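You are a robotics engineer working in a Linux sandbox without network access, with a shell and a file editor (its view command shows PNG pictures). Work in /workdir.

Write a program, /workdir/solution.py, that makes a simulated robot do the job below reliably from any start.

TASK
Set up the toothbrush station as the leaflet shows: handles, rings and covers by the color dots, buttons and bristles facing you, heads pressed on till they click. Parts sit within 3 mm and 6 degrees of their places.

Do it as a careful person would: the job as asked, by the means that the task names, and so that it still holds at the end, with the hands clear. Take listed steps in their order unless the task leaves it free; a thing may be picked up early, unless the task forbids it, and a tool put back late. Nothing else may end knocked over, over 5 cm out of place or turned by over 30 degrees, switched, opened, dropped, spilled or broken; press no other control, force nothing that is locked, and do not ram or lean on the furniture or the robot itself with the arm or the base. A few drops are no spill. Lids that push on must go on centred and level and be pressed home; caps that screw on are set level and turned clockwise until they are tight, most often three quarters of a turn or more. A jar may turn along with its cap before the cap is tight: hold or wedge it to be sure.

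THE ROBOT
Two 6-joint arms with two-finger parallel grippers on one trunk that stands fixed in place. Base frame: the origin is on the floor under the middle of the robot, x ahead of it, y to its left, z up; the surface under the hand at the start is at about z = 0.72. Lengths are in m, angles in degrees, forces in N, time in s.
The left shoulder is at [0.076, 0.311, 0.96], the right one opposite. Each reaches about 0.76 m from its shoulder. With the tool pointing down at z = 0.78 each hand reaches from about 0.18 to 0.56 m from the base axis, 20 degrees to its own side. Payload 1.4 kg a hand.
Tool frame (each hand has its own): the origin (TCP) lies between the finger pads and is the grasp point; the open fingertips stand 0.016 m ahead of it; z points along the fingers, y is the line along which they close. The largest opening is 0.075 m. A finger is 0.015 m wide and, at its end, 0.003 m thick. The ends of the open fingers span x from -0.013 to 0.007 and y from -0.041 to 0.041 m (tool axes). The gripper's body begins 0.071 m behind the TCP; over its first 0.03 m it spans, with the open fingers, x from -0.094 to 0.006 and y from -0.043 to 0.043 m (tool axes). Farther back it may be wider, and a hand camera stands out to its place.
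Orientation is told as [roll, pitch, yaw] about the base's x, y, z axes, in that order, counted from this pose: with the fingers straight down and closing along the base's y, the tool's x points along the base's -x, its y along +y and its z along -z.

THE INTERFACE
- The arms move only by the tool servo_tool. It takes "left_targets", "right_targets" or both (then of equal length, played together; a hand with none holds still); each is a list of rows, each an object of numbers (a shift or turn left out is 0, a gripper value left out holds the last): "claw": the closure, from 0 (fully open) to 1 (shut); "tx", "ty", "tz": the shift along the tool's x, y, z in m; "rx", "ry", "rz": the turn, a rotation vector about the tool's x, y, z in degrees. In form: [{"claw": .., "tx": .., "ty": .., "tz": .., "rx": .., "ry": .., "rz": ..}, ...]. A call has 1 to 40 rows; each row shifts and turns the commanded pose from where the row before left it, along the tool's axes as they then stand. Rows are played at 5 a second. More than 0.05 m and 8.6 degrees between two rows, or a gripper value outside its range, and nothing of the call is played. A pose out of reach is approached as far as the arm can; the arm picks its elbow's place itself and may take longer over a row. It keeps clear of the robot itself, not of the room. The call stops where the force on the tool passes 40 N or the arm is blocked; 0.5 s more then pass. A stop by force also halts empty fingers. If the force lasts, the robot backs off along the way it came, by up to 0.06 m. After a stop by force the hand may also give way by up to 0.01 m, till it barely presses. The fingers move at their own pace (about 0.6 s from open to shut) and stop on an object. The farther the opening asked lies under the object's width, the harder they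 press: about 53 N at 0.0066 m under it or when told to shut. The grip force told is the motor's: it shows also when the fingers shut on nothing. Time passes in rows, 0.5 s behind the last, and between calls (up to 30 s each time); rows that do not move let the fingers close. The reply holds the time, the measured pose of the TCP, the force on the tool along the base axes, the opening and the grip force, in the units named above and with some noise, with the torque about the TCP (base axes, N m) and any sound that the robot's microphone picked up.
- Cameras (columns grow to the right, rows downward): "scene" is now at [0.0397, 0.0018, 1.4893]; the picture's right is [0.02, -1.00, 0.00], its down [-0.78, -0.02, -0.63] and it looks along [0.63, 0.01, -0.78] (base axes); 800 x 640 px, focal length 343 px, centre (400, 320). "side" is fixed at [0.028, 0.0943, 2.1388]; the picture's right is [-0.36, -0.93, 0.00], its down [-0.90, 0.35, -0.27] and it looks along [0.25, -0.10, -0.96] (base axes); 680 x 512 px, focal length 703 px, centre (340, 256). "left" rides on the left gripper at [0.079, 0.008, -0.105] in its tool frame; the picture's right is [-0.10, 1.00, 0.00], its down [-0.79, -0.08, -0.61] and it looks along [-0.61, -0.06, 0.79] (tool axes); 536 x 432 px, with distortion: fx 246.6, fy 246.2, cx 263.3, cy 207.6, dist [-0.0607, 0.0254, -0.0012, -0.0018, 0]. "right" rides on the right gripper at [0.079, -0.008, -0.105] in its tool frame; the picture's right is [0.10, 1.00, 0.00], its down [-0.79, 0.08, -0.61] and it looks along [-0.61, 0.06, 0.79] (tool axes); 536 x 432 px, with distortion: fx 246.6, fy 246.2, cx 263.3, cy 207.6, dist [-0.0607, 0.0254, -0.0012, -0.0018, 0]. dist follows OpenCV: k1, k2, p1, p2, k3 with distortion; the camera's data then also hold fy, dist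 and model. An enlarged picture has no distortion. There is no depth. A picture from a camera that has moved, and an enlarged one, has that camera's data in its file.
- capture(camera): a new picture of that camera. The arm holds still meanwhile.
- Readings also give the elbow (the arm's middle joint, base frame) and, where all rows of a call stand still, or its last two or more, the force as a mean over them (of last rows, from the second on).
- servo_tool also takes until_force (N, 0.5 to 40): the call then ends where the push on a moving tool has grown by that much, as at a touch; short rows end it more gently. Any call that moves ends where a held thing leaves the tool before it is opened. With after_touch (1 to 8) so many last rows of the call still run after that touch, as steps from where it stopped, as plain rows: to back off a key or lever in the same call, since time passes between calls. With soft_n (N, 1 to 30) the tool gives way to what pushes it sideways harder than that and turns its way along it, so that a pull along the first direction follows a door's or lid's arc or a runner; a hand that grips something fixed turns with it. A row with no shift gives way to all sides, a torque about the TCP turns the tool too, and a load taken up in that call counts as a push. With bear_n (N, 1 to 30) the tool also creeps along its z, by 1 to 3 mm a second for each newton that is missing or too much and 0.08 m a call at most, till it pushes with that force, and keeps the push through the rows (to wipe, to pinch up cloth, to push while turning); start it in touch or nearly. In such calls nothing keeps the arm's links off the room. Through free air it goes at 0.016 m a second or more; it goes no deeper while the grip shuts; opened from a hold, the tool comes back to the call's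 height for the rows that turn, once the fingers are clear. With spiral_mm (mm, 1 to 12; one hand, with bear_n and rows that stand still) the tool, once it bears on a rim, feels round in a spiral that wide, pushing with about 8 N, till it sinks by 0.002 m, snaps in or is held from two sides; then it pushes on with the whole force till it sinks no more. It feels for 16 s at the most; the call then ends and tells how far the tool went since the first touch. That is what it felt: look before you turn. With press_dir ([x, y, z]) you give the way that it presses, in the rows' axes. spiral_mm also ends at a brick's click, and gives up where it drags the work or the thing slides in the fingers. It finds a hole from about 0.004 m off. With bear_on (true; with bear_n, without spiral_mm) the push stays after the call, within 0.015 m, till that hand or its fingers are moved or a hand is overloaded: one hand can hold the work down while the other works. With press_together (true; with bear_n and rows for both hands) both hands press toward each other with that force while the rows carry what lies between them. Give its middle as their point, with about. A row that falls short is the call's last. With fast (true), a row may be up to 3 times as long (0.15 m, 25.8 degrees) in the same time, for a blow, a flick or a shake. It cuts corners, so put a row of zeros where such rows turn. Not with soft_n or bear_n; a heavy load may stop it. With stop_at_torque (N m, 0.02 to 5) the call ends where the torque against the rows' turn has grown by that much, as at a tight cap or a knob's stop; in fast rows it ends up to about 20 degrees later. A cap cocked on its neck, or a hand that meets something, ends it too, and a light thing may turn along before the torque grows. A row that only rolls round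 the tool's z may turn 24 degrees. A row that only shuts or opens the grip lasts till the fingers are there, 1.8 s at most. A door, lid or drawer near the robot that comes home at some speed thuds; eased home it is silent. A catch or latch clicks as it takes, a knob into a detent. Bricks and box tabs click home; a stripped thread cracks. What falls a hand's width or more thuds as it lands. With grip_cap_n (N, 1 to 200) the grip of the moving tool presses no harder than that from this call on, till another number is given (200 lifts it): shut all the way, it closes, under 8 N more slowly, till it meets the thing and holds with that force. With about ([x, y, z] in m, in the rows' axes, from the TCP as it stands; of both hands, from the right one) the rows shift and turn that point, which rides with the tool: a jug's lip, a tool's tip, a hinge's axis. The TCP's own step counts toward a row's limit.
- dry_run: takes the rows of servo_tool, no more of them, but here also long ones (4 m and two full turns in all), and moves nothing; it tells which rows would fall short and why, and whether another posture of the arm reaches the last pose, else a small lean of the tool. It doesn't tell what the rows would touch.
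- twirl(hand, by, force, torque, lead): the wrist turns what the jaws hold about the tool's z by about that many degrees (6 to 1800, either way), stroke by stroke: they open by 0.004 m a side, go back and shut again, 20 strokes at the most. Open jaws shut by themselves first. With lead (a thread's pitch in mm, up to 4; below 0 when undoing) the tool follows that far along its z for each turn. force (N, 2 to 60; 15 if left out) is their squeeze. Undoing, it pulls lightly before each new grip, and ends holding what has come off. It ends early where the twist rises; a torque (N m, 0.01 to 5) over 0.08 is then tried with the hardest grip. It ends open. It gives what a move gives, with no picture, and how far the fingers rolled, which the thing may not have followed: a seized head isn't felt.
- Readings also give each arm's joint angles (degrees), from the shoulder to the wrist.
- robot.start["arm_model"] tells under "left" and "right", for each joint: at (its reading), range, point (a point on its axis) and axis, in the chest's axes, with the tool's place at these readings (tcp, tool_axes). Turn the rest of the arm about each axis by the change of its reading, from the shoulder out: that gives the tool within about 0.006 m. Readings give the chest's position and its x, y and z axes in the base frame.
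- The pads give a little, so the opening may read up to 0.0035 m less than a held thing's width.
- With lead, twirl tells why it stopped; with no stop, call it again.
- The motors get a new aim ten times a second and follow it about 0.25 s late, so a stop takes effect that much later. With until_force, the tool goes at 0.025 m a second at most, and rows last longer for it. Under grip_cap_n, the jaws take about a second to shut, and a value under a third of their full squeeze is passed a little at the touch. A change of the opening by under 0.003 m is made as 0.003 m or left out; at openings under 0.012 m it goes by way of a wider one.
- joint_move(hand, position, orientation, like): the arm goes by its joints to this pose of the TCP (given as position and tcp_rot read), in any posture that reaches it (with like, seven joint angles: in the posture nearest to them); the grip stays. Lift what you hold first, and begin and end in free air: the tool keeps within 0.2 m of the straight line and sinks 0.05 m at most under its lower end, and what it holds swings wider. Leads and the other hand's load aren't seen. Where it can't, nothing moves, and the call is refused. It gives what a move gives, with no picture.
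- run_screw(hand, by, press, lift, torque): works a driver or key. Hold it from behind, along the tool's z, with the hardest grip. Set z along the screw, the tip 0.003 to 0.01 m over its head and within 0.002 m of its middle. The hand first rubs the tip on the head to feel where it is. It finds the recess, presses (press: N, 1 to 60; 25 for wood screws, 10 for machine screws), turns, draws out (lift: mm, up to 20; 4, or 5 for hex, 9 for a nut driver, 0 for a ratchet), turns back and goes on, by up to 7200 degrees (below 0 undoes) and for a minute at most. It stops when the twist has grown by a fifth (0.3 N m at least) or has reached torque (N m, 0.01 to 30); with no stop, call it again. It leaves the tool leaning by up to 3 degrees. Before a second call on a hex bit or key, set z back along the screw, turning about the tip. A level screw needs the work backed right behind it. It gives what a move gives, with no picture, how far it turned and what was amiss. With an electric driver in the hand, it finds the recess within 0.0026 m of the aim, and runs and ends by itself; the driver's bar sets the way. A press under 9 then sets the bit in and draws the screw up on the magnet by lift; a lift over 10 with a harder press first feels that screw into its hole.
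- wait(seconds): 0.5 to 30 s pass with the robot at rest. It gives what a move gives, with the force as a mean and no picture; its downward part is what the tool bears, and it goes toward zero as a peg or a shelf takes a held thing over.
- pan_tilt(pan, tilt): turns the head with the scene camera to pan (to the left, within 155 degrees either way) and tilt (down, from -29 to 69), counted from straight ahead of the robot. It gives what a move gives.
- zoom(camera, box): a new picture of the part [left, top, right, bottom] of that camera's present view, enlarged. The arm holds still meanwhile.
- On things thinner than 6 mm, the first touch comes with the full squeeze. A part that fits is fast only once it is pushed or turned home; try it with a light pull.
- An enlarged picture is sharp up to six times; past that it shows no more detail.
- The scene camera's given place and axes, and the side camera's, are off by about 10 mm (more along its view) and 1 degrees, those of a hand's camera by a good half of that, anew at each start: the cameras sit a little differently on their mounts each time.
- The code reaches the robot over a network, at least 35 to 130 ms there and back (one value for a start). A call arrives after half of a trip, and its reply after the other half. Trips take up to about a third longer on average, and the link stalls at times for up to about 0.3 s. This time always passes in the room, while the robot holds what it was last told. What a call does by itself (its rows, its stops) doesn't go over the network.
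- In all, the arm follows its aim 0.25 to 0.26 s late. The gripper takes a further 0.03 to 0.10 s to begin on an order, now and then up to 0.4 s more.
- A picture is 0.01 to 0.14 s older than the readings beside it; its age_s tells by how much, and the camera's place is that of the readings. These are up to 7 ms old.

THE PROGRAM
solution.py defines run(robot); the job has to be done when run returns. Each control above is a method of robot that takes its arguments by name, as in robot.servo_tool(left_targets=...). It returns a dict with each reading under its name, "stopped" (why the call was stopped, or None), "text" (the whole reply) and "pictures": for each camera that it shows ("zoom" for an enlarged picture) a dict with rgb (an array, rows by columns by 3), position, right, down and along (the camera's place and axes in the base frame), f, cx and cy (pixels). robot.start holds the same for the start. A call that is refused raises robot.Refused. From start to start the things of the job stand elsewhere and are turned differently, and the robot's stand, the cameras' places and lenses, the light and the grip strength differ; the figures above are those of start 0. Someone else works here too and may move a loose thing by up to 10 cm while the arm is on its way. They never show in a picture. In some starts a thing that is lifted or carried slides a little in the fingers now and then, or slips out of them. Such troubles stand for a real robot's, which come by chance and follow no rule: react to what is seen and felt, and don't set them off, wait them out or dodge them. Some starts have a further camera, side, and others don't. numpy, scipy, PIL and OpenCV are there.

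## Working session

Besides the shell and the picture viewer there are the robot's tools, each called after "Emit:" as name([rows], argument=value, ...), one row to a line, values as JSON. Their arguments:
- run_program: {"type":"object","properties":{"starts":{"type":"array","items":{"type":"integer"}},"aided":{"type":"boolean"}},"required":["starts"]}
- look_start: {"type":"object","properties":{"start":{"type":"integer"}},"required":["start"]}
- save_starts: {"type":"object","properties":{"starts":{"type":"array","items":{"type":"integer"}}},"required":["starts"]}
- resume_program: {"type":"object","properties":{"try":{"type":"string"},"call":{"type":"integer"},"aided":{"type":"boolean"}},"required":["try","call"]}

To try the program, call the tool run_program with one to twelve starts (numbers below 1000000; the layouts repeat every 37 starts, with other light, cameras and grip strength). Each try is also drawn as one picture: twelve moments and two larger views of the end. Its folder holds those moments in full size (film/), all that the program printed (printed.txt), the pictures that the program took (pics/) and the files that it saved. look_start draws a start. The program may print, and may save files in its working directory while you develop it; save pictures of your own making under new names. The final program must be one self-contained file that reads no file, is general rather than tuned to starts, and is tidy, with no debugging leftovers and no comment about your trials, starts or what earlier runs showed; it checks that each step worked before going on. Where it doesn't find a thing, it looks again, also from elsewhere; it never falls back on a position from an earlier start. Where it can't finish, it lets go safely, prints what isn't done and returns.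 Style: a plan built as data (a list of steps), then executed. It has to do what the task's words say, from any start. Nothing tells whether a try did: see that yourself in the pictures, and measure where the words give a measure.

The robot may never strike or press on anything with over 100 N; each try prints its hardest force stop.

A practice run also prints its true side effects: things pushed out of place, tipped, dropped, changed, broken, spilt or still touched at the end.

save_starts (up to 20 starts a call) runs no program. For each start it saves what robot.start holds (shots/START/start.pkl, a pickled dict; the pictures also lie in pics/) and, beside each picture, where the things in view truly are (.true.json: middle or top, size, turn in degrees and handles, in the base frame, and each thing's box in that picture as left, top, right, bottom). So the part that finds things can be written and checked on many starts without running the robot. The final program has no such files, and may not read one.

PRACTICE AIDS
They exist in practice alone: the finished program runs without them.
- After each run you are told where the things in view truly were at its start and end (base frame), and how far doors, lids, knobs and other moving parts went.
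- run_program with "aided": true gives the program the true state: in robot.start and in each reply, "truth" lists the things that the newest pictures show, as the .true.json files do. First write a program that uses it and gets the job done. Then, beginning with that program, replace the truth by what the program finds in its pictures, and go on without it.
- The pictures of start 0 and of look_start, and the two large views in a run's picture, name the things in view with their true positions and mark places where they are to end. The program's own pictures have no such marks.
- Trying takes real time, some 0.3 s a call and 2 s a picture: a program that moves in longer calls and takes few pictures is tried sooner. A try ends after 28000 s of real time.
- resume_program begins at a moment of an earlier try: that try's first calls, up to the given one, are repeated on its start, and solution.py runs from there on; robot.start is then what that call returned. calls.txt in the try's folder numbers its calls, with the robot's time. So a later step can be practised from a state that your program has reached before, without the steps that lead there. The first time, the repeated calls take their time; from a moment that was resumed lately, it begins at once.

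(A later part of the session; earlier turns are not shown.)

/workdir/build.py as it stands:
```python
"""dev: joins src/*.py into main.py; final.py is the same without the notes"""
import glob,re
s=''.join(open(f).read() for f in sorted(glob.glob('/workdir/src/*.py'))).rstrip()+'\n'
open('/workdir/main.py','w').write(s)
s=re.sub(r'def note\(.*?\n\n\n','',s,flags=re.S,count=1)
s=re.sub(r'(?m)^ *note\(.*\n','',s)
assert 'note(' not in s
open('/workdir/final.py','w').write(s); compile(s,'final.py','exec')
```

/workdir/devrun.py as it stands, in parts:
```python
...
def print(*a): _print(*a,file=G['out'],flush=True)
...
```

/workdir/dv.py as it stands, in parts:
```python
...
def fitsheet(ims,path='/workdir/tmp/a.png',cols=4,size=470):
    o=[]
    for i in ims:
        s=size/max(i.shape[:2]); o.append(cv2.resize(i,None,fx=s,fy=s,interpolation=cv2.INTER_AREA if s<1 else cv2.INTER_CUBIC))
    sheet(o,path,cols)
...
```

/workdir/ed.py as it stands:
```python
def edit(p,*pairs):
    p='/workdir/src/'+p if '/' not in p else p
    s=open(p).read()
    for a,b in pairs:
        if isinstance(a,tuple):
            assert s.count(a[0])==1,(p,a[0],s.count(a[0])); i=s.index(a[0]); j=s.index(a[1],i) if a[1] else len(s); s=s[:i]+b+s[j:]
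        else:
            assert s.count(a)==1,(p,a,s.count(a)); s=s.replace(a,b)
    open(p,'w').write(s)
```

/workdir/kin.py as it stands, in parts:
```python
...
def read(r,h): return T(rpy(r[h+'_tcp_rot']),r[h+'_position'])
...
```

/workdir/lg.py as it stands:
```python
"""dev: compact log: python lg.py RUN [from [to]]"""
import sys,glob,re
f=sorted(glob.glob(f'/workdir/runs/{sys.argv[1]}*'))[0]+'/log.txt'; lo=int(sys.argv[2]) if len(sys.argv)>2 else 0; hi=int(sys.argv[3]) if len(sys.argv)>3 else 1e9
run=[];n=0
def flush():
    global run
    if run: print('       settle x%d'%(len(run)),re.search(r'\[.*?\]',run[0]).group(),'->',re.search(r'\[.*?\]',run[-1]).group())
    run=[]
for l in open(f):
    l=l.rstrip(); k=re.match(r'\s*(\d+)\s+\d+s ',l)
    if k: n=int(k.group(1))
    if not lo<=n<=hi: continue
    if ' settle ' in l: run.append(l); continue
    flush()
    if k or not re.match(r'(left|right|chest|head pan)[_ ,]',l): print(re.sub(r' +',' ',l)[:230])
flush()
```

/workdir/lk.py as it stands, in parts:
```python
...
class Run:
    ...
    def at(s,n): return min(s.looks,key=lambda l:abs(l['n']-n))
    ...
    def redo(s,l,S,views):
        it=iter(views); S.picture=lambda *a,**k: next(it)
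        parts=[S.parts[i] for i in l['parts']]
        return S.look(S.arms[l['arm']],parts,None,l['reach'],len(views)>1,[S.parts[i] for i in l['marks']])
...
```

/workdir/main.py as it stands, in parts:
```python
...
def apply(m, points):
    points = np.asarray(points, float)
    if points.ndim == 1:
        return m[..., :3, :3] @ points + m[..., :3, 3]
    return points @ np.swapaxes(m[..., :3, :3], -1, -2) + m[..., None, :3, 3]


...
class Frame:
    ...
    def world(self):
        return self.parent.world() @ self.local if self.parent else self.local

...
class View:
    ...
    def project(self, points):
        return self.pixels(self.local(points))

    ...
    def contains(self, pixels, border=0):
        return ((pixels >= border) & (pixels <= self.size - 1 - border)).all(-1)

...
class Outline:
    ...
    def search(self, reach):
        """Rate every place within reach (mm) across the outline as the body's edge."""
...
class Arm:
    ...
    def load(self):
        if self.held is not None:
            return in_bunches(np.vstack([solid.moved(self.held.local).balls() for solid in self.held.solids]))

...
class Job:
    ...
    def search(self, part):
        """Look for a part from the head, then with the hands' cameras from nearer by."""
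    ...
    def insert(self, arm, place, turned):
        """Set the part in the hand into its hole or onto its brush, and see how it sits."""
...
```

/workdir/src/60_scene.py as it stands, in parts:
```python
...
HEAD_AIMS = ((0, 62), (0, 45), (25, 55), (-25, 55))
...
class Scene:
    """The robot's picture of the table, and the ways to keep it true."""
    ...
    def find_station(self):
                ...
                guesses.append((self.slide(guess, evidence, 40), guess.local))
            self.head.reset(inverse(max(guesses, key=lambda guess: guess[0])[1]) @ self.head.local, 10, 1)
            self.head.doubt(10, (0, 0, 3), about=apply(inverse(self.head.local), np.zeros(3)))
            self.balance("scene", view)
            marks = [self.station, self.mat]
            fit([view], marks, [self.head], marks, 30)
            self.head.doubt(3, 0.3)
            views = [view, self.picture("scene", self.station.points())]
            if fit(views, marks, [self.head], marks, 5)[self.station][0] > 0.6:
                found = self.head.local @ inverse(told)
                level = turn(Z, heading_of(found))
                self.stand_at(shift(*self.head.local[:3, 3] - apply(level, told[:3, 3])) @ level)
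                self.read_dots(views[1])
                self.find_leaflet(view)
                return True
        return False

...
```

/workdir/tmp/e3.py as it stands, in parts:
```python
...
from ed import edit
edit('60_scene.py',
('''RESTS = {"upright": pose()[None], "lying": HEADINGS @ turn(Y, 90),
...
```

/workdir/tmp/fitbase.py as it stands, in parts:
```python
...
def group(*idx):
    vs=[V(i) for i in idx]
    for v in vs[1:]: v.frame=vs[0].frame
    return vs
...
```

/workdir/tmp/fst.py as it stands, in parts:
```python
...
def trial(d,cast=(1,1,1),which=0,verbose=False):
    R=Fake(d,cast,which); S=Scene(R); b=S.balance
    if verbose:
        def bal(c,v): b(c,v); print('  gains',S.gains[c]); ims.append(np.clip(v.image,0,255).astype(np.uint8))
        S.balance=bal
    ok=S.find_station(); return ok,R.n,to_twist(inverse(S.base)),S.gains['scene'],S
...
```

View /workdir/tmp/a.png

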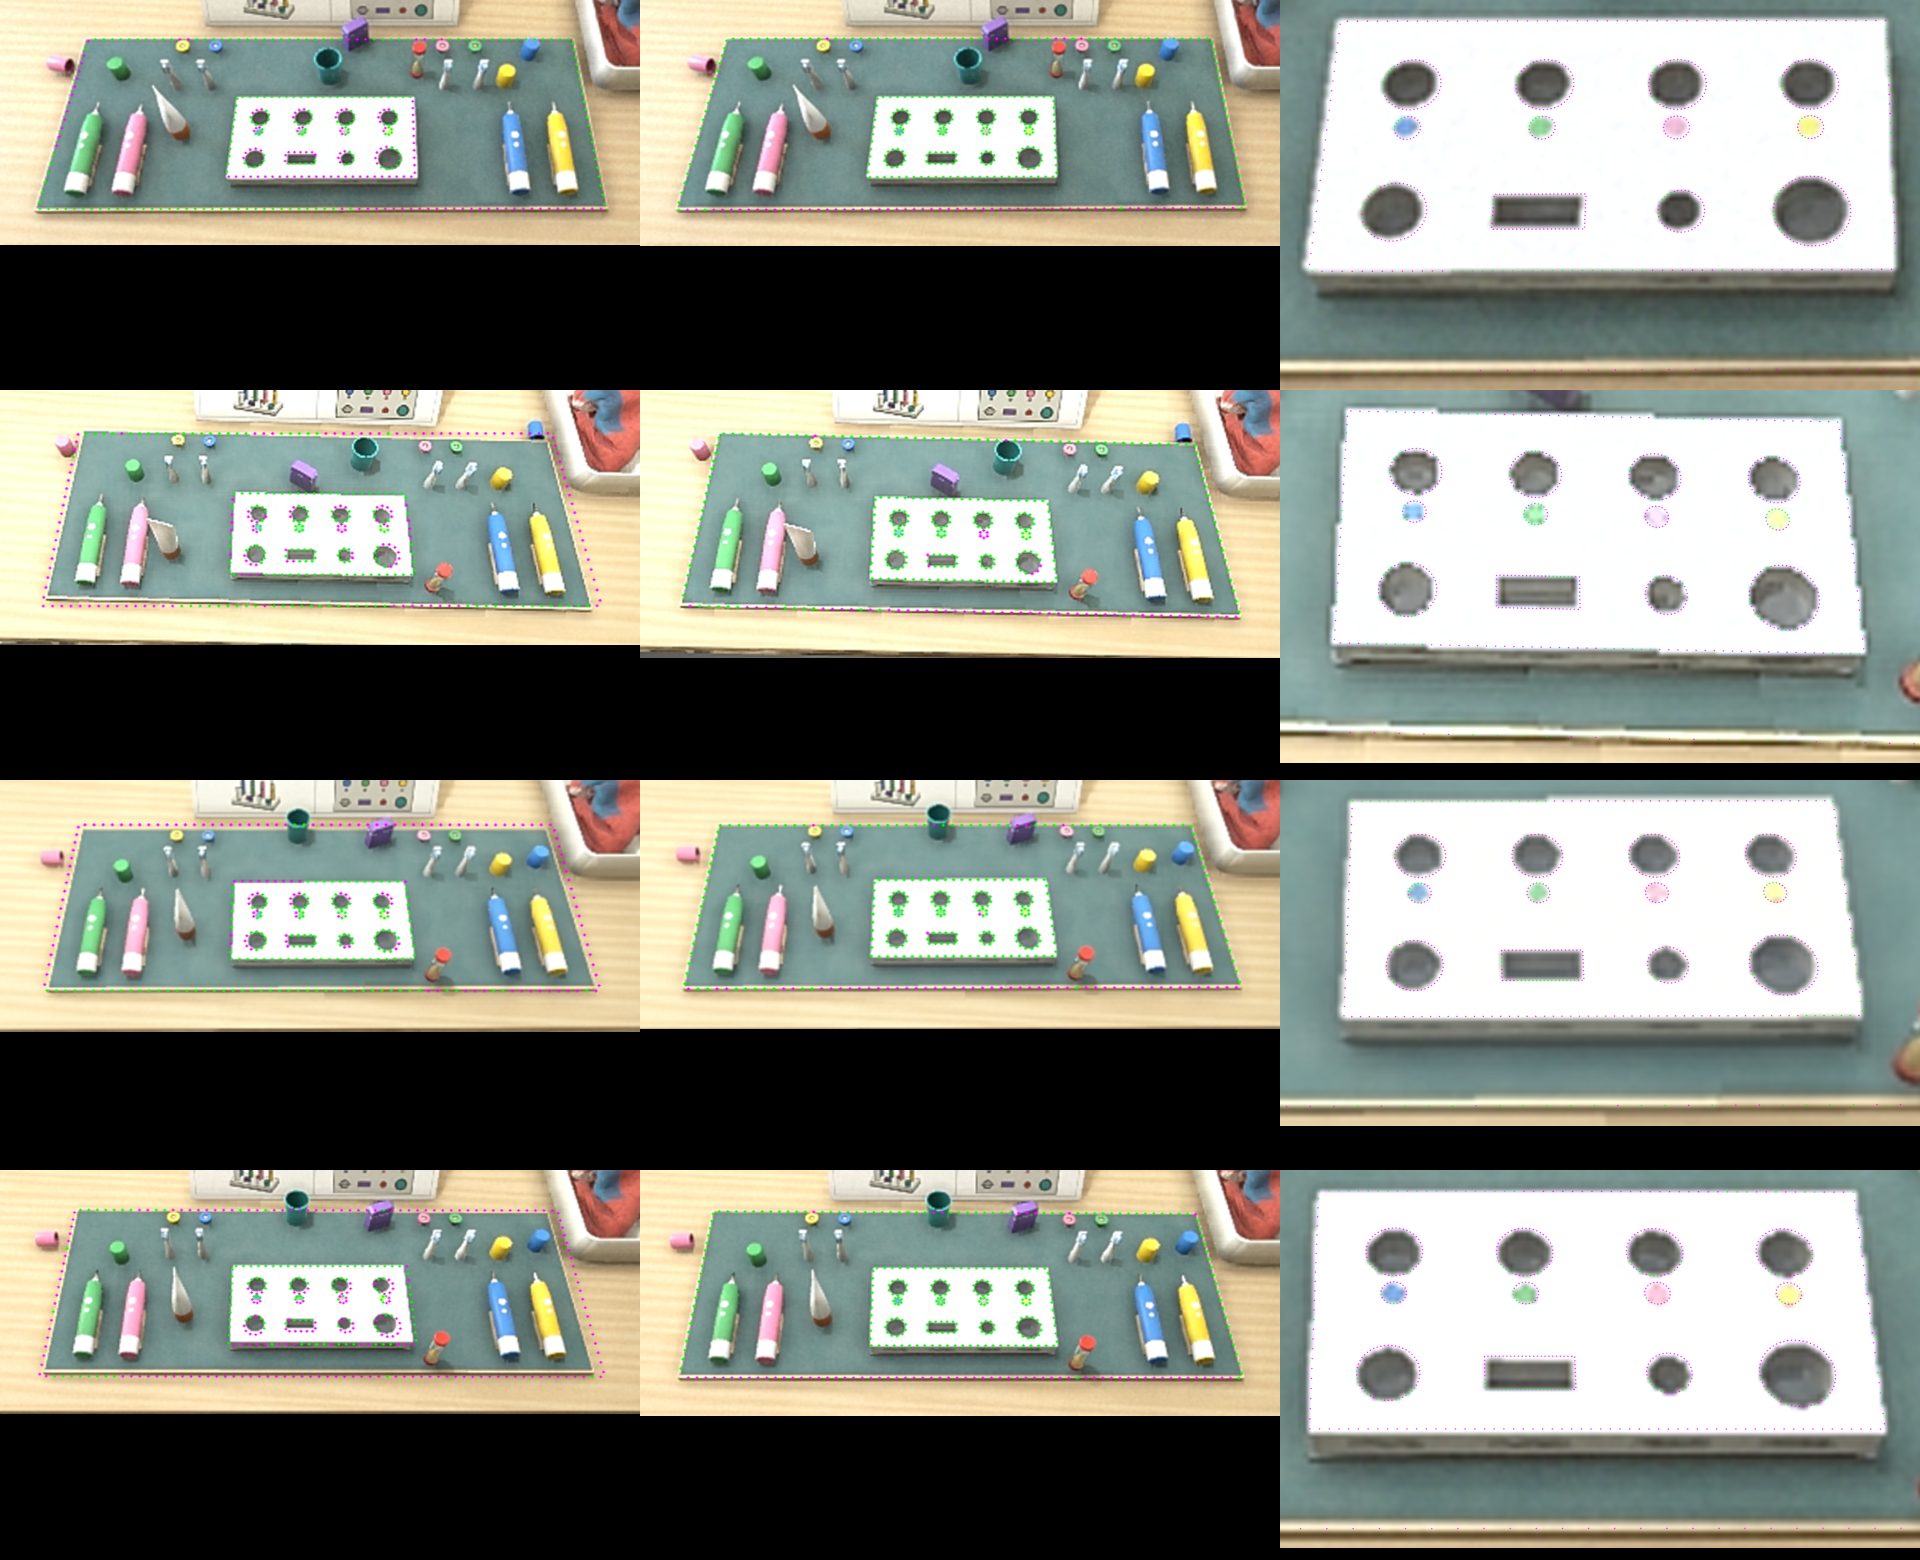

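```bash
cd /workdir && cat > tmp/fst4.py <<'E'
import sys; sys.path.insert(0,'/workdir/tmp')
from fst import *
of=m.fit
def fit2(views,targets,free,bodies,reach=4):
    r=of(views,targets,free,bodies,reach)
    if reach==5: print('   fit',reach,[np.round(v,2).tolist() for v in r.values()])
    return r
m.fit=fit2; m.HEAD_AIMS=m.HEAD_AIMS[:1]; Scene.balance=lambda *a:0
for w in range(4): print(trial('/workdir/runs/027_start24',(.84,1.05,1.12),w)[:3])
E
python tmp/fst4.py; python - <<'E'
from ed import edit
edit('60_scene.py',('[self.station][0] > 0.6:\n                found','[self.station][0] > 0.45:\n                found'))
E
python build.py; python lg.py 027_start23 745 880 | cut -c1-170
```

```text
   fit 5 [[0.02, 3263.11], [0.1, 2063.31]]
(False, 1, array([350.,  -0., 762.,   0.,   0.,   0.]))
   fit 5 [[0.05, 3252.87], [0.22, 1141.71]]
(False, 1, array([350.,  -0., 762.,   0.,   0.,   0.]))
   fit 5 [[0.03, 3246.99], [0.14, 1624.38]]
(False, 1, array([350.,  -0., 762.,   0.,   0.,   0.]))
   fit 5 [[0.03, 2954.71], [0.79, 1451.08]]
(False, 1, array([350.,  -0., 762.,   0.,   0.,   0.]))
       settle x2 [-0.4 0.9 0.6 0.0 0.2 -0.6] -> [-0.4 0.3 0.6 -0.1 0.2 -0.8]
 748 901s look st 0.97/533 floss 0.98/193 | tool [0.1 -0.1 -0.1 0.0 0.0 0.0] floss [-0.2 -0.0 -0.0 0.0 0.2 -0.1]
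       settle x1 [-0.1 0.5 0.6 -0.1 0.3 -0.8] -> [-0.1 0.5 0.6 -0.1 0.3 -0.8]
 748 901s lined up floss [-2.2 2.5 6.6 -0.1 0.6 -1.2]
 753 906s look st 0.98/553 floss 0.95/241 | tool [-0.3 0.0 -0.1 0.0 -0.1 -0.1] floss [0.4 0.0 -0.4 0.0 -1.2 0.0]
 753 906s lowered floss [0.1 0.3 -0.2 -0.7 -1.2 -1.2]
       settle x3 [-0.6 1.8 -0.3 -0.1 0.0 -0.0] -> [-0.5 0.6 -0.3 -0.2 0.0 -0.4]
 759 911s look st 0.95/504 floss 0.98/197 | tool [0.2 0.2 0.3 -0.0 0.1 -0.0] floss [-0.6 0.1 0.1 0.1 0.8 -0.1]
       settle x3 [-1.9 0.4 -0.4 -0.2 0.4 -0.5] -> [0.2 -0.5 -0.4 -0.2 0.2 -0.0]
 763 914s look st 0.95/492 floss 0.98/198 | tool [0.1 -0.1 -0.0 -0.0 -0.0 0.0] floss [-0.0 -0.0 0.0 0.0 0.1 -0.0]
       settle x1 [0.3 -0.4 -0.4 -0.2 0.3 -0.0] -> [0.3 -0.4 -0.4 -0.2 0.3 -0.0]
 763 914s lined up floss [-0.8 0.9 3.0 -0.3 0.6 -0.1]
 768 919s look st 0.96/500 floss 0.95/240 | tool [-0.5 -0.2 -0.5 0.0 -0.1 -0.0] floss [0.0 0.1 0.1 0.1 -0.0 -0.0]
 768 919s lowered floss [-0.1 -0.0 -0.1 -0.5 0.4 -0.2]
       settle x3 [1.3 3.5 0.1 0.0 -0.1 -0.1] -> [-0.2 0.6 0.1 -0.3 0.0 -0.6]
 774 924s look st 0.97/511 floss 0.99/195 | tool [0.6 0.1 0.2 -0.1 0.1 0.0] floss [0.1 -0.0 0.0 -0.0 -0.0 -0.0]
       settle x2 [0.6 0.7 -0.0 -0.3 -0.0 -0.6] -> [0.3 0.2 -0.0 -0.3 -0.0 -0.5]
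 777 925s look st 0.97/518 floss 0.98/197 | tool [0.1 -0.2 -0.1 0.0 0.0 0.0] floss [0.0 0.0 0.0 0.0 0.0 0.0]
       settle x2 [0.6 0.6 -0.0 -0.3 -0.0 -0.6] -> [0.4 0.6 -0.0 -0.3 -0.0 -0.5]
 780 926s look st 0.97/515 floss 0.98/197 | tool [0.1 -0.1 -0.0 0.0 0.0 0.0] floss [0.0 0.0 0.0 0.0 0.0 -0.0]
       settle x2 [0.6 0.8 -0.0 -0.3 -0.0 -0.5] -> [0.0 0.1 -0.0 -0.3 0.0 -0.5]
 783 928s look st 0.97/515 floss 0.97/197 | tool [-0.1 0.1 0.0 -0.0 -0.0 -0.0] floss [0.0 0.0 0.0 0.0 0.0 -0.0]
       settle x1 [-0.0 0.0 0.0 -0.3 0.0 -0.5] -> [-0.0 0.0 0.0 -0.3 0.0 -0.5]
 783 928s lined up floss [-1.4 1.6 4.5 -0.6 0.1 -0.6]
 788 933s look st 0.98/529 floss 0.96/237 | tool [-0.5 0.1 -0.2 0.0 0.0 -0.0] floss [0.5 0.0 -0.2 0.0 -1.2 0.1]
 788 933s lowered floss [0.3 0.0 -0.3 -1.0 -1.5 -0.6]
       settle x6 [-2.7 1.8 -0.5 -0.0 -0.0 -0.0] -> [-0.0 -0.2 -0.7 -0.2 -0.2 -0.8]
 797 942s look st 0.95/502 floss 0.97/201 | tool [0.3 -0.0 0.1 -0.0 0.1 0.0] floss [-0.6 0.0 0.1 0.0 0.8 -0.1]
       settle x1 [-0.8 0.1 -0.7 -0.2 0.2 -0.8] -> [-0.8 0.1 -0.7 -0.2 0.2 -0.8]
 797 942s lined up floss [-1.0 0.7 2.0 -0.4 0.3 -1.2]
 802 947s look st 0.95/525 floss 0.94/240 | tool [-0.1 -0.1 -0.2 0.0 -0.1 0.0] floss [-0.1 0.0 0.0 0.0 0.1 -0.0]
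 802 947s lowered floss [-0.5 0.2 -0.1 -0.6 0.2 -1.1]
       settle x2 [2.2 1.4 -0.2 -0.1 -0.0 -0.2] -> [0.0 -0.1 -0.2 -0.1 0.1 0.2]
 807 950s look st 0.94/496 floss 0.98/197 | tool [0.2 -0.1 0.2 0.0 0.0 0.0] floss [0.1 -0.0 0.0 -0.0 -0.0 0.0]
       settle x1 [0.2 0.1 -0.3 -0.1 0.1 0.2] -> [0.2 0.1 -0.3 -0.1 0.1 0.2]
 807 950s lined up floss [-1.0 1.3 3.6 -0.2 0.2 0.3]
 812 956s look st 0.95/501 floss 0.96/241 | tool [-0.0 -0.1 -0.1 0.0 -0.0 -0.0] floss [-0.0 0.0 0.0 0.0 -0.0 0.0]
 812 956s lowered floss [0.1 0.1 -0.1 -0.6 -0.2 0.4]
 812 956s TROUBLE the floss doesn't go in
 814 959s put floss 4.9 home [-36.0 30.0 -22.0] 180.0
 814 959s travel left 28 14.3
 818 961s look st 0.99/778 floss 0.96/239 | tool [-0.1 0.5 -0.1 -0.0 0.0 -0.0] floss [0.3 0.1 0.1 0.2 -0.2 -0.2]
       settle x3 [-0.7 0.5 0.2 0.2 -0.1 -0.1] -> [-0.2 0.2 -0.1 0.1 -0.1 0.1]
 823 965s look st 0.96/502 floss 0.98/197 | tool [0.0 -0.2 0.3 -0.0 -0.0 0.0] floss [-0.2 -0.0 0.0 -0.1 0.3 0.1]
       settle x2 [-0.9 0.6 -0.2 0.0 0.1 0.1] -> [0.3 0.2 -0.2 -0.1 0.0 -0.3]
 826 966s look st 0.95/502 floss 0.98/197 | tool [-0.2 0.1 0.1 -0.0 -0.0 0.0] floss [0.0 -0.0 0.0 -0.0 0.0 0.0]
       settle x1 [-0.2 -0.2 -0.2 -0.2 0.1 -0.3] -> [-0.2 -0.2 -0.2 -0.2 0.1 -0.3]
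 826 966s lined up floss [-1.3 1.3 3.8 -0.3 0.1 -0.4]
 831 972s look st 0.97/541 floss 0.96/239 | tool [-0.5 0.3 -0.3 -0.0 -0.0 -0.1] floss [-0.1 0.1 -0.1 0.1 -0.1 0.0]
 831 972s lowered floss [-0.3 0.1 -0.2 -0.7 -0.3 -0.3]
       settle x4 [-0.9 0.3 -1.0 -0.2 -0.1 -0.0] -> [0.5 0.3 -0.3 -0.1 -0.2 -0.8]
 838 978s look st 0.94/505 floss 0.98/199 | tool [1.0 -0.6 -0.1 0.0 0.1 0.1] floss [0.1 -0.0 0.1 -0.0 -0.0 0.0]
       settle x4 [2.6 1.8 -0.4 -0.1 -0.2 -0.9] -> [-0.3 -0.0 -0.2 -0.1 0.1 -0.0]
 843 981s look st 0.96/490 floss 0.99/197 | tool [-0.3 0.3 0.5 -0.0 0.0 0.0] floss [0.0 -0.0 0.0 -0.0 0.0 0.0]
       settle x3 [-1.5 -0.7 -0.3 -0.1 0.1 -0.0] -> [-0.2 0.1 -0.4 -0.2 -0.1 -0.3]
 847 984s look st 0.96/500 floss 0.99/199 | tool [0.1 -0.3 -0.3 0.0 -0.0 0.0] floss [0.0 -0.0 0.0 -0.0 0.0 0.0]
       settle x1 [0.6 0.6 -0.3 -0.2 -0.1 -0.3] -> [0.6 0.6 -0.3 -0.2 -0.1 -0.3]
 847 984s lined up floss [-0.8 1.4 3.3 -0.3 -0.1 -0.4]
 852 989s look st 0.96/503 floss 0.96/239 | tool [-0.2 -0.1 -0.1 0.0 0.0 0.0] floss [-0.1 0.1 -0.0 0.1 -0.1 0.0]
 852 989s lowered floss [0.2 0.3 -0.2 -0.6 -0.5 -0.5]
       settle x1 [-0.3 0.7 -0.2 0.0 -0.1 -0.0] -> [-0.3 0.7 -0.2 0.0 -0.1 -0.0]
 856 992s look st 0.95/502 floss 0.97/197 | tool [0.4 0.2 0.1 -0.1 0.0 -0.1] floss [0.1 -0.0 0.0 -0.0 -0.0 -0.0]
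       settle x1 [0.3 0.2 -0.3 0.0 -0.2 0.0] -> [0.3 0.2 -0.3 0.0 -0.2 0.0]
 856 992s lined up floss [-0.9 1.4 3.4 0.0 -0.3 0.1]
 861 997s look st 0.96/504 floss 0.95/238 | tool [-0.1 -0.4 -0.6 0.1 -0.1 0.0] floss [-0.0 0.1 -0.0 0.1 -0.2 0.0]
 861 997s lowered floss [0.1 0.2 -0.4 -0.3 -0.8 0.2]
       settle x5 [-0.1 2.5 -1.1 -0.1 -0.2 -0.1] -> [-0.3 0.1 -0.6 -0.3 -0.0 -0.6]
 869 1004s look st 0.95/490 floss 0.98/200 | tool [-0.5 0.9 0.9 -0.1 0.1 -0.1] floss [0.1 -0.0 0.1 -0.0 0.0 -0.0]
       settle x3 [-2.2 -1.6 -0.7 -0.3 -0.1 -0.5] -> [-1.0 -0.0 0.0 -0.0 -0.2 -0.7]
 873 1007s look st 0.96/515 floss 0.98/196 | tool [0.6 -0.7 -0.5 0.1 0.0 0.1] floss [0.0 0.0 0.0 -0.0 0.0 0.0]
       settle x3 [0.9 1.4 0.1 -0.0 -0.2 -0.8] -> [-0.4 -0.3 0.1 -0.2 0.0 -0.7]
 877 1009s look st 0.96/508 floss 0.98/196 | tool [-0.3 0.5 0.2 -0.1 -0.0 -0.1] floss [0.0 -0.0 0.0 -0.0 0.0 0.0]
       settle x4 [-1.1 -1.5 0.1 -0.2 0.0 -0.7] -> [0.9 1.1 0.1 -0.1 -0.0 -0.6]
```

```bash
cd /workdir && python lg.py 027_start25 858 890 | cut -c1-190; python lg.py 027_start22 945 960 | cut -c1-190
```

```text
 861 1020s look st 0.98/429 floss 0.90/179 | tool [-0.0 0.8 0.3 -0.2 0.0 -0.0] floss [0.1 0.3 -0.2 0.2 -0.7 0.1]
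 861 1020s placed floss [-0.1 -0.3 -0.2 -1.1 -0.4 -179.9]
 truth purple floss case [0.371, 0.01, 0.765] -89.0 0
 861 1020s == saved tube
 863 1020s GRASP tube left cost 3.6 pitch 30 side -0 z 51 open 55 cpu 62
 864 1021s travel left 28 9.6
 868 1026s look st 0.48/105 tube 0.89/297 | tool [-0.6 -1.2 -0.6 0.3 -0.1 0.0] tube [1.0 -0.1 -0.9 0.0 -0.0 -0.0]
 868 1026s look st 0.65/131 tube 0.91/300 | tool [0.9 -11.3 -2.6 1.9 0.4 -0.6] tube [-2.8 -13.7 0.5 -1.6 -0.2 -0.4]
 868 1026s TROUBLE the tube has moved
 870 1026s SURVEY tube gone from [ 13. 180. 20.] at [ 16. 192. 20.] tilt 0
 870 1026s GRASP tube left cost 5.6 pitch 30 side 180 z 59 open 55 cpu 63
 871 1028s travel left 28 15.9
 875 1032s look st 0.02/57 tube 0.48/297 | tool [-1.9 0.1 -0.6 -0.1 -0.5 -0.2] tube [2.6 6.3 -0.5 -0.0 -0.2 -20.1]
 875 1032s look st 0.02/45 tube 0.85/291 | tool [-1.8 1.3 0.0 -0.4 -0.5 -0.1] tube [3.2 4.9 -0.2 0.4 0.0 -33.8]
 875 1032s TROUBLE the tube has moved
 877 1032s GRASP tube left cost 6.2 pitch 30 side 180 z 51 open 55 cpu 64
 878 1033s travel left 28 11.6
 882 1037s look st 0.71/127 tube 0.89/299 | tool [1.1 -3.7 -2.9 0.6 0.4 0.2] tube [3.2 3.1 1.6 0.3 -0.1 -0.1]
       settle x1 [0.4 0.0 0.2 0.0 0.2 0.1] -> [0.4 0.0 0.2 0.0 0.2 0.1]
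 884 1043s look st 0.24/120 tube 0.79/248 | tool [1.2 -1.5 0.7 -0.0 0.2 0.3] tube [-0.7 -1.7 -0.3 -0.1 0.2 0.0]
 884 1043s look st 0.51/123 tube 0.81/248 | tool [-1.7 3.6 4.8 -0.6 -0.5 0.2] tube [-6.0 -7.3 -2.6 -0.6 0.7 0.2]
       settle x1 [0.3 -0.4 -0.0 -0.1 0.0 0.1] -> [0.3 -0.4 -0.0 -0.1 0.0 0.1]
 886 1046s gripped tube 32.8 9.7
 888 1049s look st 0.53/123 tube 0.78/232 | tool [0.8 1.1 -0.3 -0.2 -0.0 -0.1] tube [1.2 -0.2 0.6 -0.0 0.2 -0.0]
 888 1049s put tube 2.4 home [-36.0 95.0 -22.0] 180.0
 888 1049s travel left 28 13.1
 945 1134s GRASP timer right cost 2.8 pitch 40 side 45 z 68 open 34 cpu 67
 946 1137s travel right 28 10.6
 950 1144s look st 1.00/37 timer 0.63/172 | tool [1.4 0.5 0.6 -0.1 0.2 0.1] timer [0.1 0.1 0.1 -0.0 -0.2 -0.0]
 950 1144s look st 1.00/37 timer 0.53/171 | tool [1.9 0.8 2.4 -0.2 -0.1 0.2] timer [-4.3 -3.7 0.5 -0.6 1.1 -0.0]
 952 1144s SURVEY timer at [140. -59. 5.] tilt 0
       settle x2 [1.5 0.2 0.4 -0.1 0.2 0.1] -> [0.4 0.3 0.4 -0.1 -0.1 0.1]
 955 1149s look st 1.00/79 timer 0.60/172 | tool [0.5 -0.4 -0.3 0.1 0.1 0.1] timer [0.5 0.0 -0.1 -0.0 0.0 -0.0]
 955 1149s look st 1.00/83 timer 0.39/146 | tool [0.2 -1.3 -2.1 0.2 0.2 -0.3] timer [2.5 0.5 -1.3 -0.7 0.5 0.0]
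       settle x2 [-1.9 -4.3 -0.8 0.3 -0.2 -0.2] -> [0.0 -0.5 -1.0 -0.1 -0.0 0.1]
 958 1153s gripped timer 19.2 16.7
 960 1156s look st 1.00/77 timer 0.52/154 | tool [0.5 0.7 0.4 -0.1 0.1 0.0] timer [-0.1 0.5 0.1 0.3 0.1 -0.0]
 960 1156s look st 1.00/77 timer 0.53/155 | tool [0.5 0.6 0.4 -0.1 0.1 0.0] timer [2.1 3.3 -3.8 -4.2 4.7 -0.0]
 960 1156s put timer 1.8 home [-36.0 -34.0 -22.0] -30.0
 960 1156s travel right 28 17.0
```

```bash
cd /workdir && python lg.py 027_start23 877 905 | cut -c1-170; python lk.py 027_start23 4 490 768 768r 812 812r 861r 893r
```

```text
 877 1009s look st 0.96/508 floss 0.98/196 | tool [-0.3 0.5 0.2 -0.1 -0.0 -0.1] floss [0.0 -0.0 0.0 -0.0 0.0 0.0]
       settle x5 [-1.1 -1.5 0.1 -0.2 0.0 -0.7] -> [0.3 0.8 0.1 -0.1 -0.0 -0.5]
 883 1014s look st 0.95/507 floss 0.98/195 | tool [-0.1 0.2 0.1 -0.0 -0.0 -0.0] floss [0.0 -0.0 0.0 -0.0 0.0 0.0]
       settle x1 [-0.0 0.2 0.1 -0.1 -0.0 -0.5] -> [-0.0 0.2 0.1 -0.1 -0.0 -0.5]
 883 1014s lined up floss [-1.5 1.8 4.9 -0.1 -0.0 -0.7]
 888 1020s look st 0.95/511 floss 0.96/241 | tool [0.0 -0.6 -0.4 0.1 -0.0 -0.0] floss [-0.0 0.0 0.0 0.0 -0.1 0.0]
 888 1020s lowered floss [-0.1 0.2 -0.1 -0.5 -0.6 -0.7]
       settle x2 [-0.5 0.9 -0.6 -0.1 -0.0 -0.1] -> [-0.9 -0.1 -0.6 -0.2 -0.0 -0.2]
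 893 1023s look st 0.96/492 floss 0.99/200 | tool [0.3 0.3 0.3 -0.0 0.1 -0.0] floss [0.1 -0.0 0.0 -0.0 -0.0 0.0]
       settle x4 [-0.7 -0.7 -0.7 -0.2 -0.1 -0.2] -> [-0.3 0.5 -0.7 -0.1 -0.1 -0.0]
 898 1027s look st 0.96/492 floss 0.98/201 | tool [-0.2 0.2 0.1 -0.0 -0.0 -0.0] floss [0.0 -0.0 0.0 -0.0 0.0 0.0]
       settle x1 [-0.7 0.1 -0.7 -0.1 -0.1 -0.0] -> [-0.7 0.1 -0.7 -0.1 -0.1 -0.0]
 898 1027s lined up floss [-0.9 0.7 2.0 -0.3 -0.1 -0.0]
 901 1029s look st 0.95/540 floss 0.94/197 | tool [-0.2 0.2 0.1 -0.0 -0.0 -0.0] floss [0.1 0.0 -0.2 -0.0 -0.5 -0.1]
 901 1029s lowered floss [-0.2 -0.3 -2.1 -0.7 -0.9 -0.1]
 904 1031s look st 0.96/531 floss 0.92/193 | tool [0.3 -0.8 -0.4 0.2 0.0 0.2] floss [0.1 0.0 -0.1 0.0 -0.3 -0.1]
 904 1031s lowered floss [-0.2 -0.8 -4.5 -0.8 -1.2 -0.2]
 905 1033s seated floss [-0.4 -0.3 1.0 -0.6 -1.1 -0.3] [-1.1, 1.2, -0.5]
768 the floss share 0.95 [ 0.   0.1  0.1  0.1 -0.  -0. ]
768 the floss share 0.95 [ 0.   0.1  0.1  0.1 -0.  -0. ]
812 the floss share 0.96 [0. 0. 0. 0. 0. 0.]
812 the floss share 0.96 [0. 0. 0. 0. 0. 0.]
861 the floss share 0.96 [-0.   0.1 -0.   0.1 -0.2  0. ]
893 the floss share 0.98 [ 0.1 -0.   0.  -0.  -0.   0. ]
```

View /workdir/tmp/a.png

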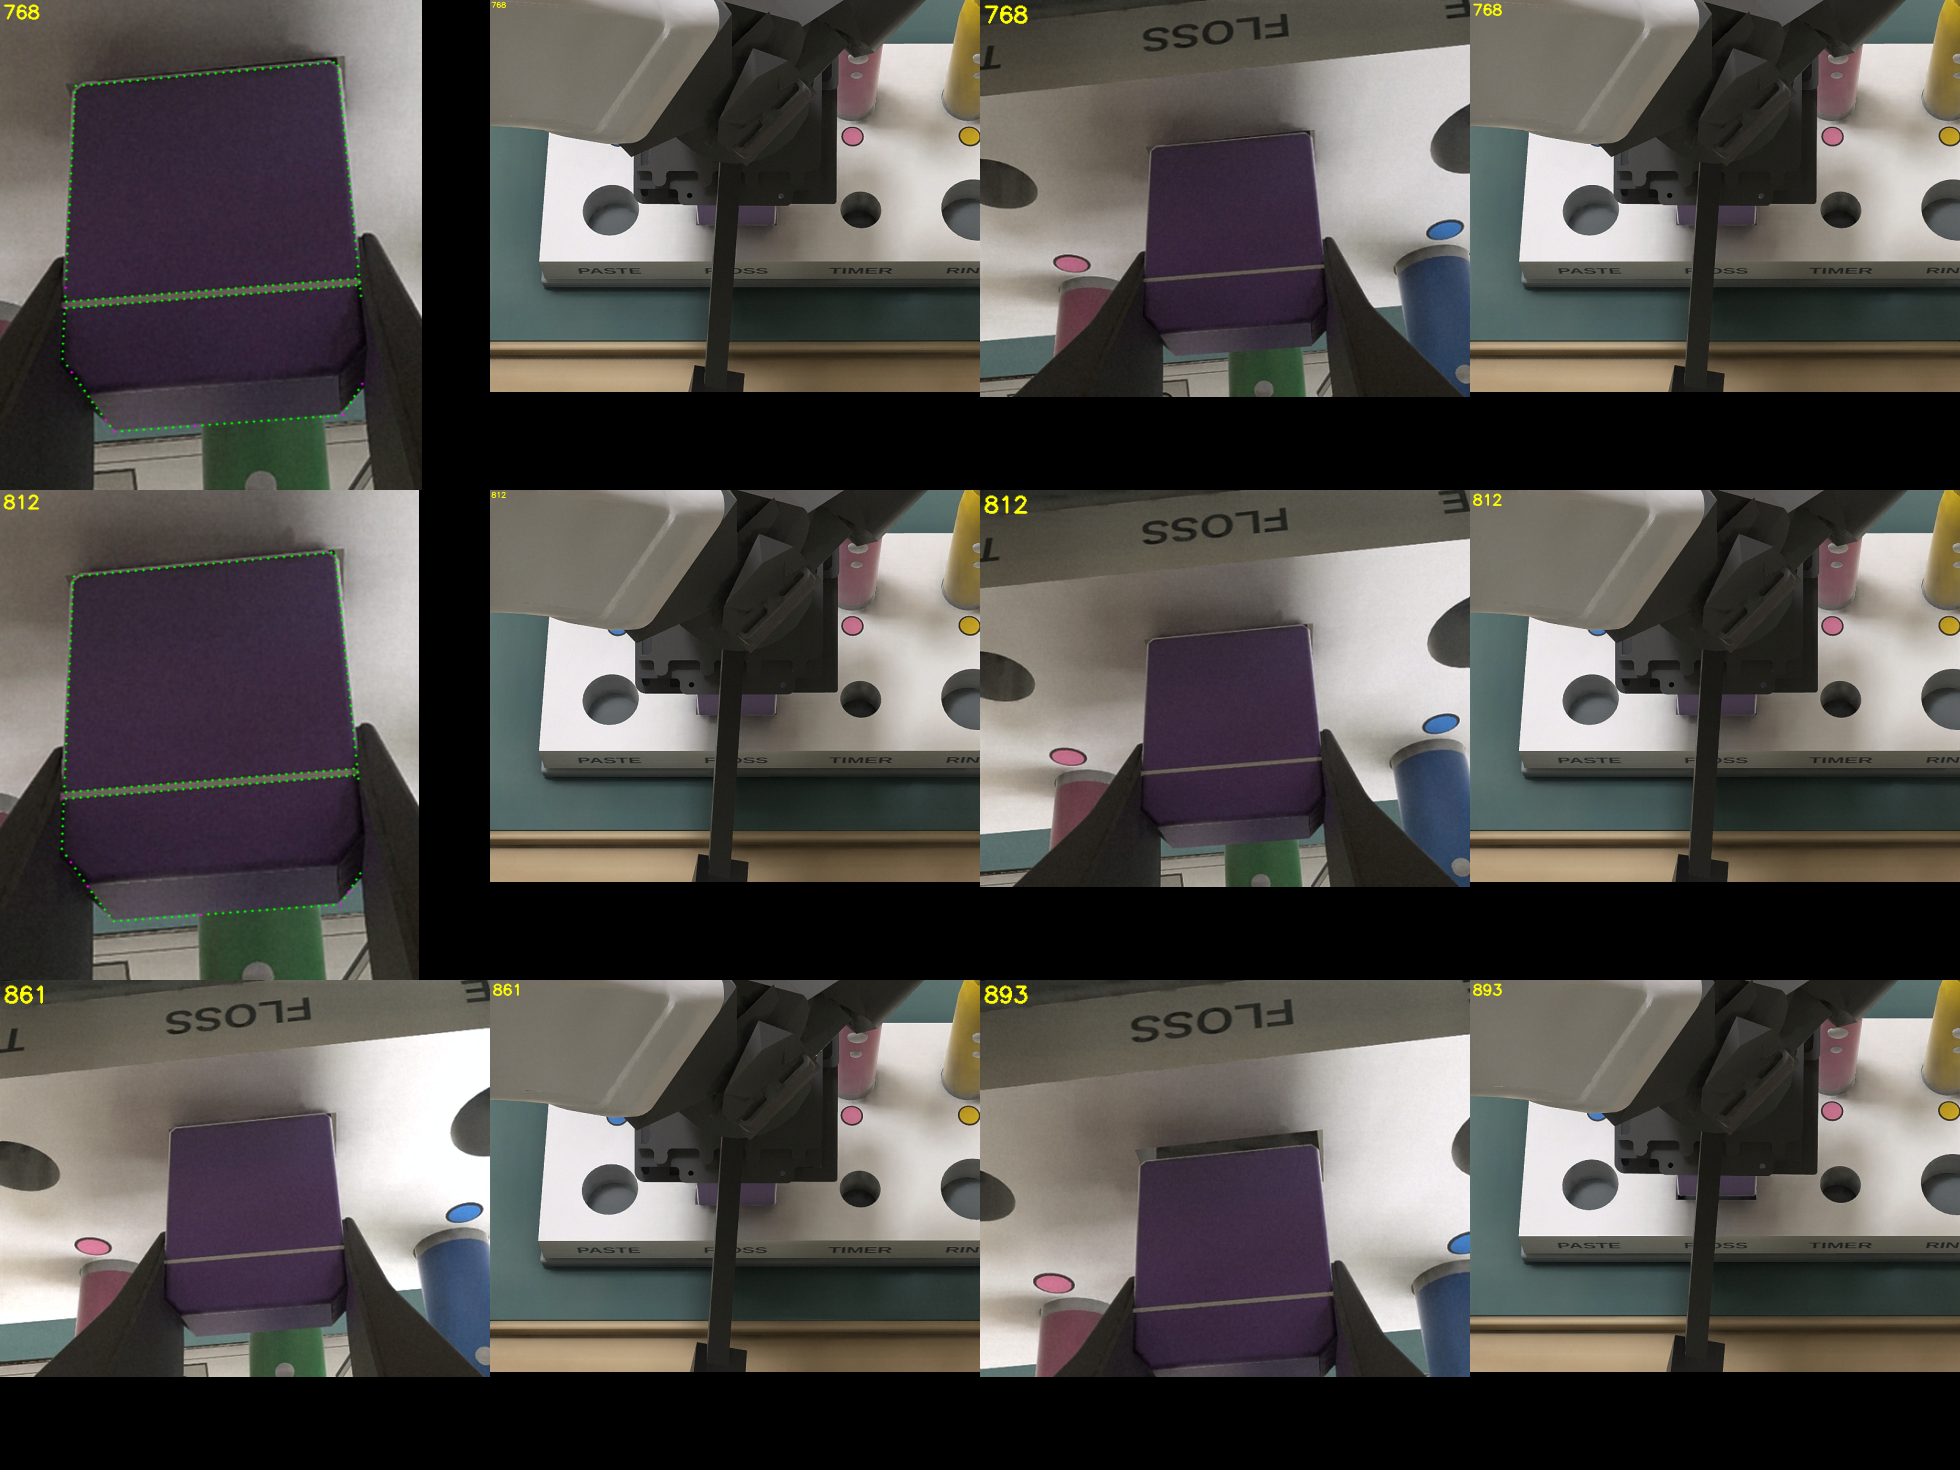

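```bash
cd /workdir && cat > tmp/fl.py <<'E'
import sys,glob,re,numpy as np
sort=sys.argv[1]; rows=[]
for d in sorted(sum([glob.glob(f'/workdir/runs/{p}*') for p in sys.argv[2:]],[])):
    try: L=open(d+'/log.txt').read().split('\n')
    except OSError: continue
    out=[];fresh=False
    for l in L:
        k=re.search(r'GRASP (?:\w+ )?'+sort+r' (\w+) cost \S+ pitch (\S+) side (\S+) z (\S+)',l)
        if k: g=k.groups()
        k=re.search(r'put (?:\w+ )?'+sort+r' \S+ home \[.*\] (\S+)',l)
        if k: h=float(k.group(1)); out.append(f'\n   {g[0][0]} p{g[1]} side{(float(g[2])+h+180)%360-180:.0f}:')
        if re.search('lined up (?:\w+ )?'+sort,l): fresh=True
        k=re.search(r'lowered (?:\w+ )?'+sort+r' \[(.*)\]',l)
        if k and fresh:
            fresh=False; v=np.array(k.group(1).split(),float); c,s=np.cos(np.radians(h)),np.sin(np.radians(h))
            out.append('%s(%.1f,%.1f,%.1f y%.1f)'%('IN' if v[2]<-1 else 'x',c*v[0]-s*v[1],s*v[0]+c*v[1],v[2],v[5]))
    if out: print(d[-11:],' '.join(out).lstrip('\n'))
E
python tmp/fl.py floss 018 019 024 026 027; grep -n "def sink" -A22 src/50_arm.py
```

```text
/018_start1    r p20 side90: IN(-0.2,-1.0,-1.2 y0.6) 
   l p20 side-90: IN(-0.1,-1.4,-2.7 y-0.4) 
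   r p20 side90: x(1.3,0.7,2.5 y0.2) x(1.1,2.3,1.7 y-0.5) x(1.1,1.7,1.5 y0.4) IN(-0.7,-0.9,-3.2 y0.6)
/018_start2    l p50 side-90: IN(-0.4,0.3,-1.3 y-0.7)
/018_start3    r p20 side90: IN(-0.4,-1.1,-5.5 y-0.1)
/018_start4    r p30 side0: x(-0.2,0.5,0.1 y-0.8) x(-0.1,-0.2,-0.1 y-1.4) IN(-0.3,-0.2,-3.4 y0.2)
/018_start5    l p20 side-90: x(-0.1,1.4,-0.8 y0.8) IN(-0.2,1.1,-1.3 y-0.4)
/018_start6    r p40 side0: IN(-0.3,-0.8,-3.6 y-0.6)
/018_start7    r p20 side90: IN(-0.2,0.0,-2.7 y-1.1)
019_start11    l p20 side-90: IN(-0.5,0.6,-3.3 y0.4)
019_start37    r p30 side90: IN(-0.2,-0.4,-5.6 y-1.1)
019_start38    r p20 side90: x(-0.1,0.0,-0.4 y1.4) IN(0.1,-0.7,-1.8 y0.3)
/019_start9    l p30 side0: IN(-0.3,0.6,-2.6 y-0.6)
024_start10    l p20 side-90: x(0.0,0.2,-0.5 y-0.6) IN(0.2,0.6,-2.0 y0.0)
024_start12    r p30 side90: x(0.0,0.7,-1.0 y0.1)
024_start13    r p30 side0: IN(0.0,-0.6,-3.2 y-0.0)
024_start14    r p30 side0: IN(-0.4,-0.7,-2.9 y-0.3)
/024_start5    l p20 side-90: IN(-0.3,0.5,-3.7 y0.6)
/024_start8    r p50 side0: IN(-0.5,-0.5,-2.2 y0.1)
026_start15    r p20 side90: IN(-0.2,-0.8,-1.4 y0.5) IN(-0.2,0.0,-2.1 y0.4)
026_start16    l p30 side-90: x(-0.2,0.5,-1.0 y0.0) x(0.0,-0.0,-0.4 y-0.8) IN(0.1,0.3,-1.2 y0.8)
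026_start17    l p20 side-90: IN(-0.5,0.6,-2.9 y0.2)
026_start18    l p30 side0: x(0.2,0.0,-0.2 y0.7) x(0.0,0.3,-0.3 y1.1) x(0.1,0.0,-0.1 y-1.0) x(-0.3,0.2,-0.5 y-0.1) 
   l p30 side0: x(0.3,0.0,0.1 y0.0) IN(0.2,0.7,-6.6 y-0.5)
026_start19    r p30 side0: IN(-0.9,-0.8,-5.0 y-0.1)
026_start50    r p30 side0: IN(-0.0,-0.6,-3.2 y-1.0)
027_start20    l p60 side-90: IN(-0.4,0.7,-3.8 y-0.3)
027_start21    l p30 side0: IN(0.6,0.7,-4.8 y0.0)
027_start22    l p40 side0: IN(-0.1,-0.1,-1.6 y-0.2)
027_start23    l p30 side0: x(-0.1,-0.3,-0.2 y-1.2) x(0.1,-0.0,-0.1 y-0.2) x(-0.3,0.0,-0.3 y-0.6) x(0.5,-0.2,-0.1 y-1.1) x(-0.1,-0.1,-0.1 y0.4) 
   l p30 side0: x(0.3,-0.1,-0.2 y-0.3) x(-0.2,-0.3,-0.2 y-0.5) x(-0.1,-0.2,-0.4 y0.2) x(0.1,-0.2,-0.1 y-0.7) IN(0.2,0.3,-2.1 y-0.1)
027_start25    l p30 side0: x(-0.0,-0.3,-0.1 y0.8) IN(-0.1,0.5,-3.7 y0.0)
229:    def sink(self, local, level):
230-        """Lower a frame on the tool to a level by the shoulder alone, which keeps it on a known arc."""
231-        for extra in (0.1, 0.4, 0.7):
232-            missing = (self.tool.world() @ local)[2, 3] - level
233-            if missing > 1.2:
234-                change = extra - missing / np.radians(self.levers(self.joints, local[:3, 3])[1])
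235-                self.follow(self.joints + np.outer(np.linspace(0, change, 4)[1:], np.eye(6)[1]))
236-
237-    def pushing(self, joints, local, force):
238-        """The command that makes a frame on the tool, in a posture, push along its own -z with a force."""
239-        lead = -(1 + HIDDEN_GIVE) * force * np.degrees(self.motions(local)[2]) / STIFFNESS
240-        low, high = self.band(joints)
241-        return joints + (low + high) / 2 + (high - low) / 2 * np.tanh(2 * lead) + lead
242-
243-    def load(self):
244-        if self.held is not None:
245-            return in_bunches(np.vstack([solid.moved(self.held.local).balls() for solid in self.held.solids]))
246-
247-    def gaps(self, joints, solids, opening=None, load=None):
248-        """How near the arm, and what it carries (bunches in the tool's frame), come to the solids."""
249-        links = self.links_at(np.nan_to_num(joints))
250-        half = np.asarray(self.opening if opening is None else opening) / 2
251-        placed = [(links[link], bunches) for link, bunches in self.link_bunches.items()]/workdir/tmp/fl.py:12: SyntaxWarning: invalid escape sequence '\w'
  if re.search('lined up (?:\w+ )?'+sort,l): fresh=True
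```

```bash
cd /workdir && cat > tmp/fl2.py <<'E'
from lk import *
import main as m
m.note=lambda *a:0
R=Run(sys.argv[1]); ims=[]
for n in map(int,sys.argv[2:]):
    l=R.at(n); job,S,views=R.load(l); R.redo(l,S,views); p=S.parts[l['parts'][0]]
    for v in views:
        for y in (50,10):
            c=v.project(np.array([-44.,y,0])); k=10; h=22
            if not v.contains(c,5): continue
            M=np.array([[k,0,-(c[0]-h)*k],[0,k,-(c[1]-h)*k]]); im=cv2.warpAffine(v.image,M,(2*h*k,2*h*k),flags=cv2.INTER_CUBIC)
            im=np.clip(255*(np.clip(im,0,255)/255)**.7,0,255).astype(np.uint8).copy()
            def line(P,col):
                q=((v.project(P)-(c-h))*k).astype(np.int32); cv2.polylines(im,[q],False,col,1)
            line(np.array([[-27.25,9.25,0],[-44.75,9.25,0],[-44.75,50.75,0],[-27.25,50.75,0]]),(255,255,0))
            s=np.sign(p.world()[0,0]); line(apply(p.world(),np.array([[-7.85*s,-19.7,30],[-7.85*s,-19.7,0],[-7.85*s,19.7,0],[-7.85*s,19.7,30]])),(0,255,0))
            cv2.putText(im,f'{n} y={y}',(4,24),0,.7,(255,0,0),2); ims.append(im)
fitsheet(ims,cols=4,size=440)
E
PYTHONPATH=. python tmp/fl2.py 027_start23 768 812 861
```

```text
Traceback (most recent call last):
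  File "/workdir/tmp/fl2.py", line 1, in <module>
    from lk import *
  File "/workdir/lk.py", line 2, in <module>
    import sys,glob,pickle,cv2,numpy as np
ModuleNotFoundError: No module named 'cv2'
```

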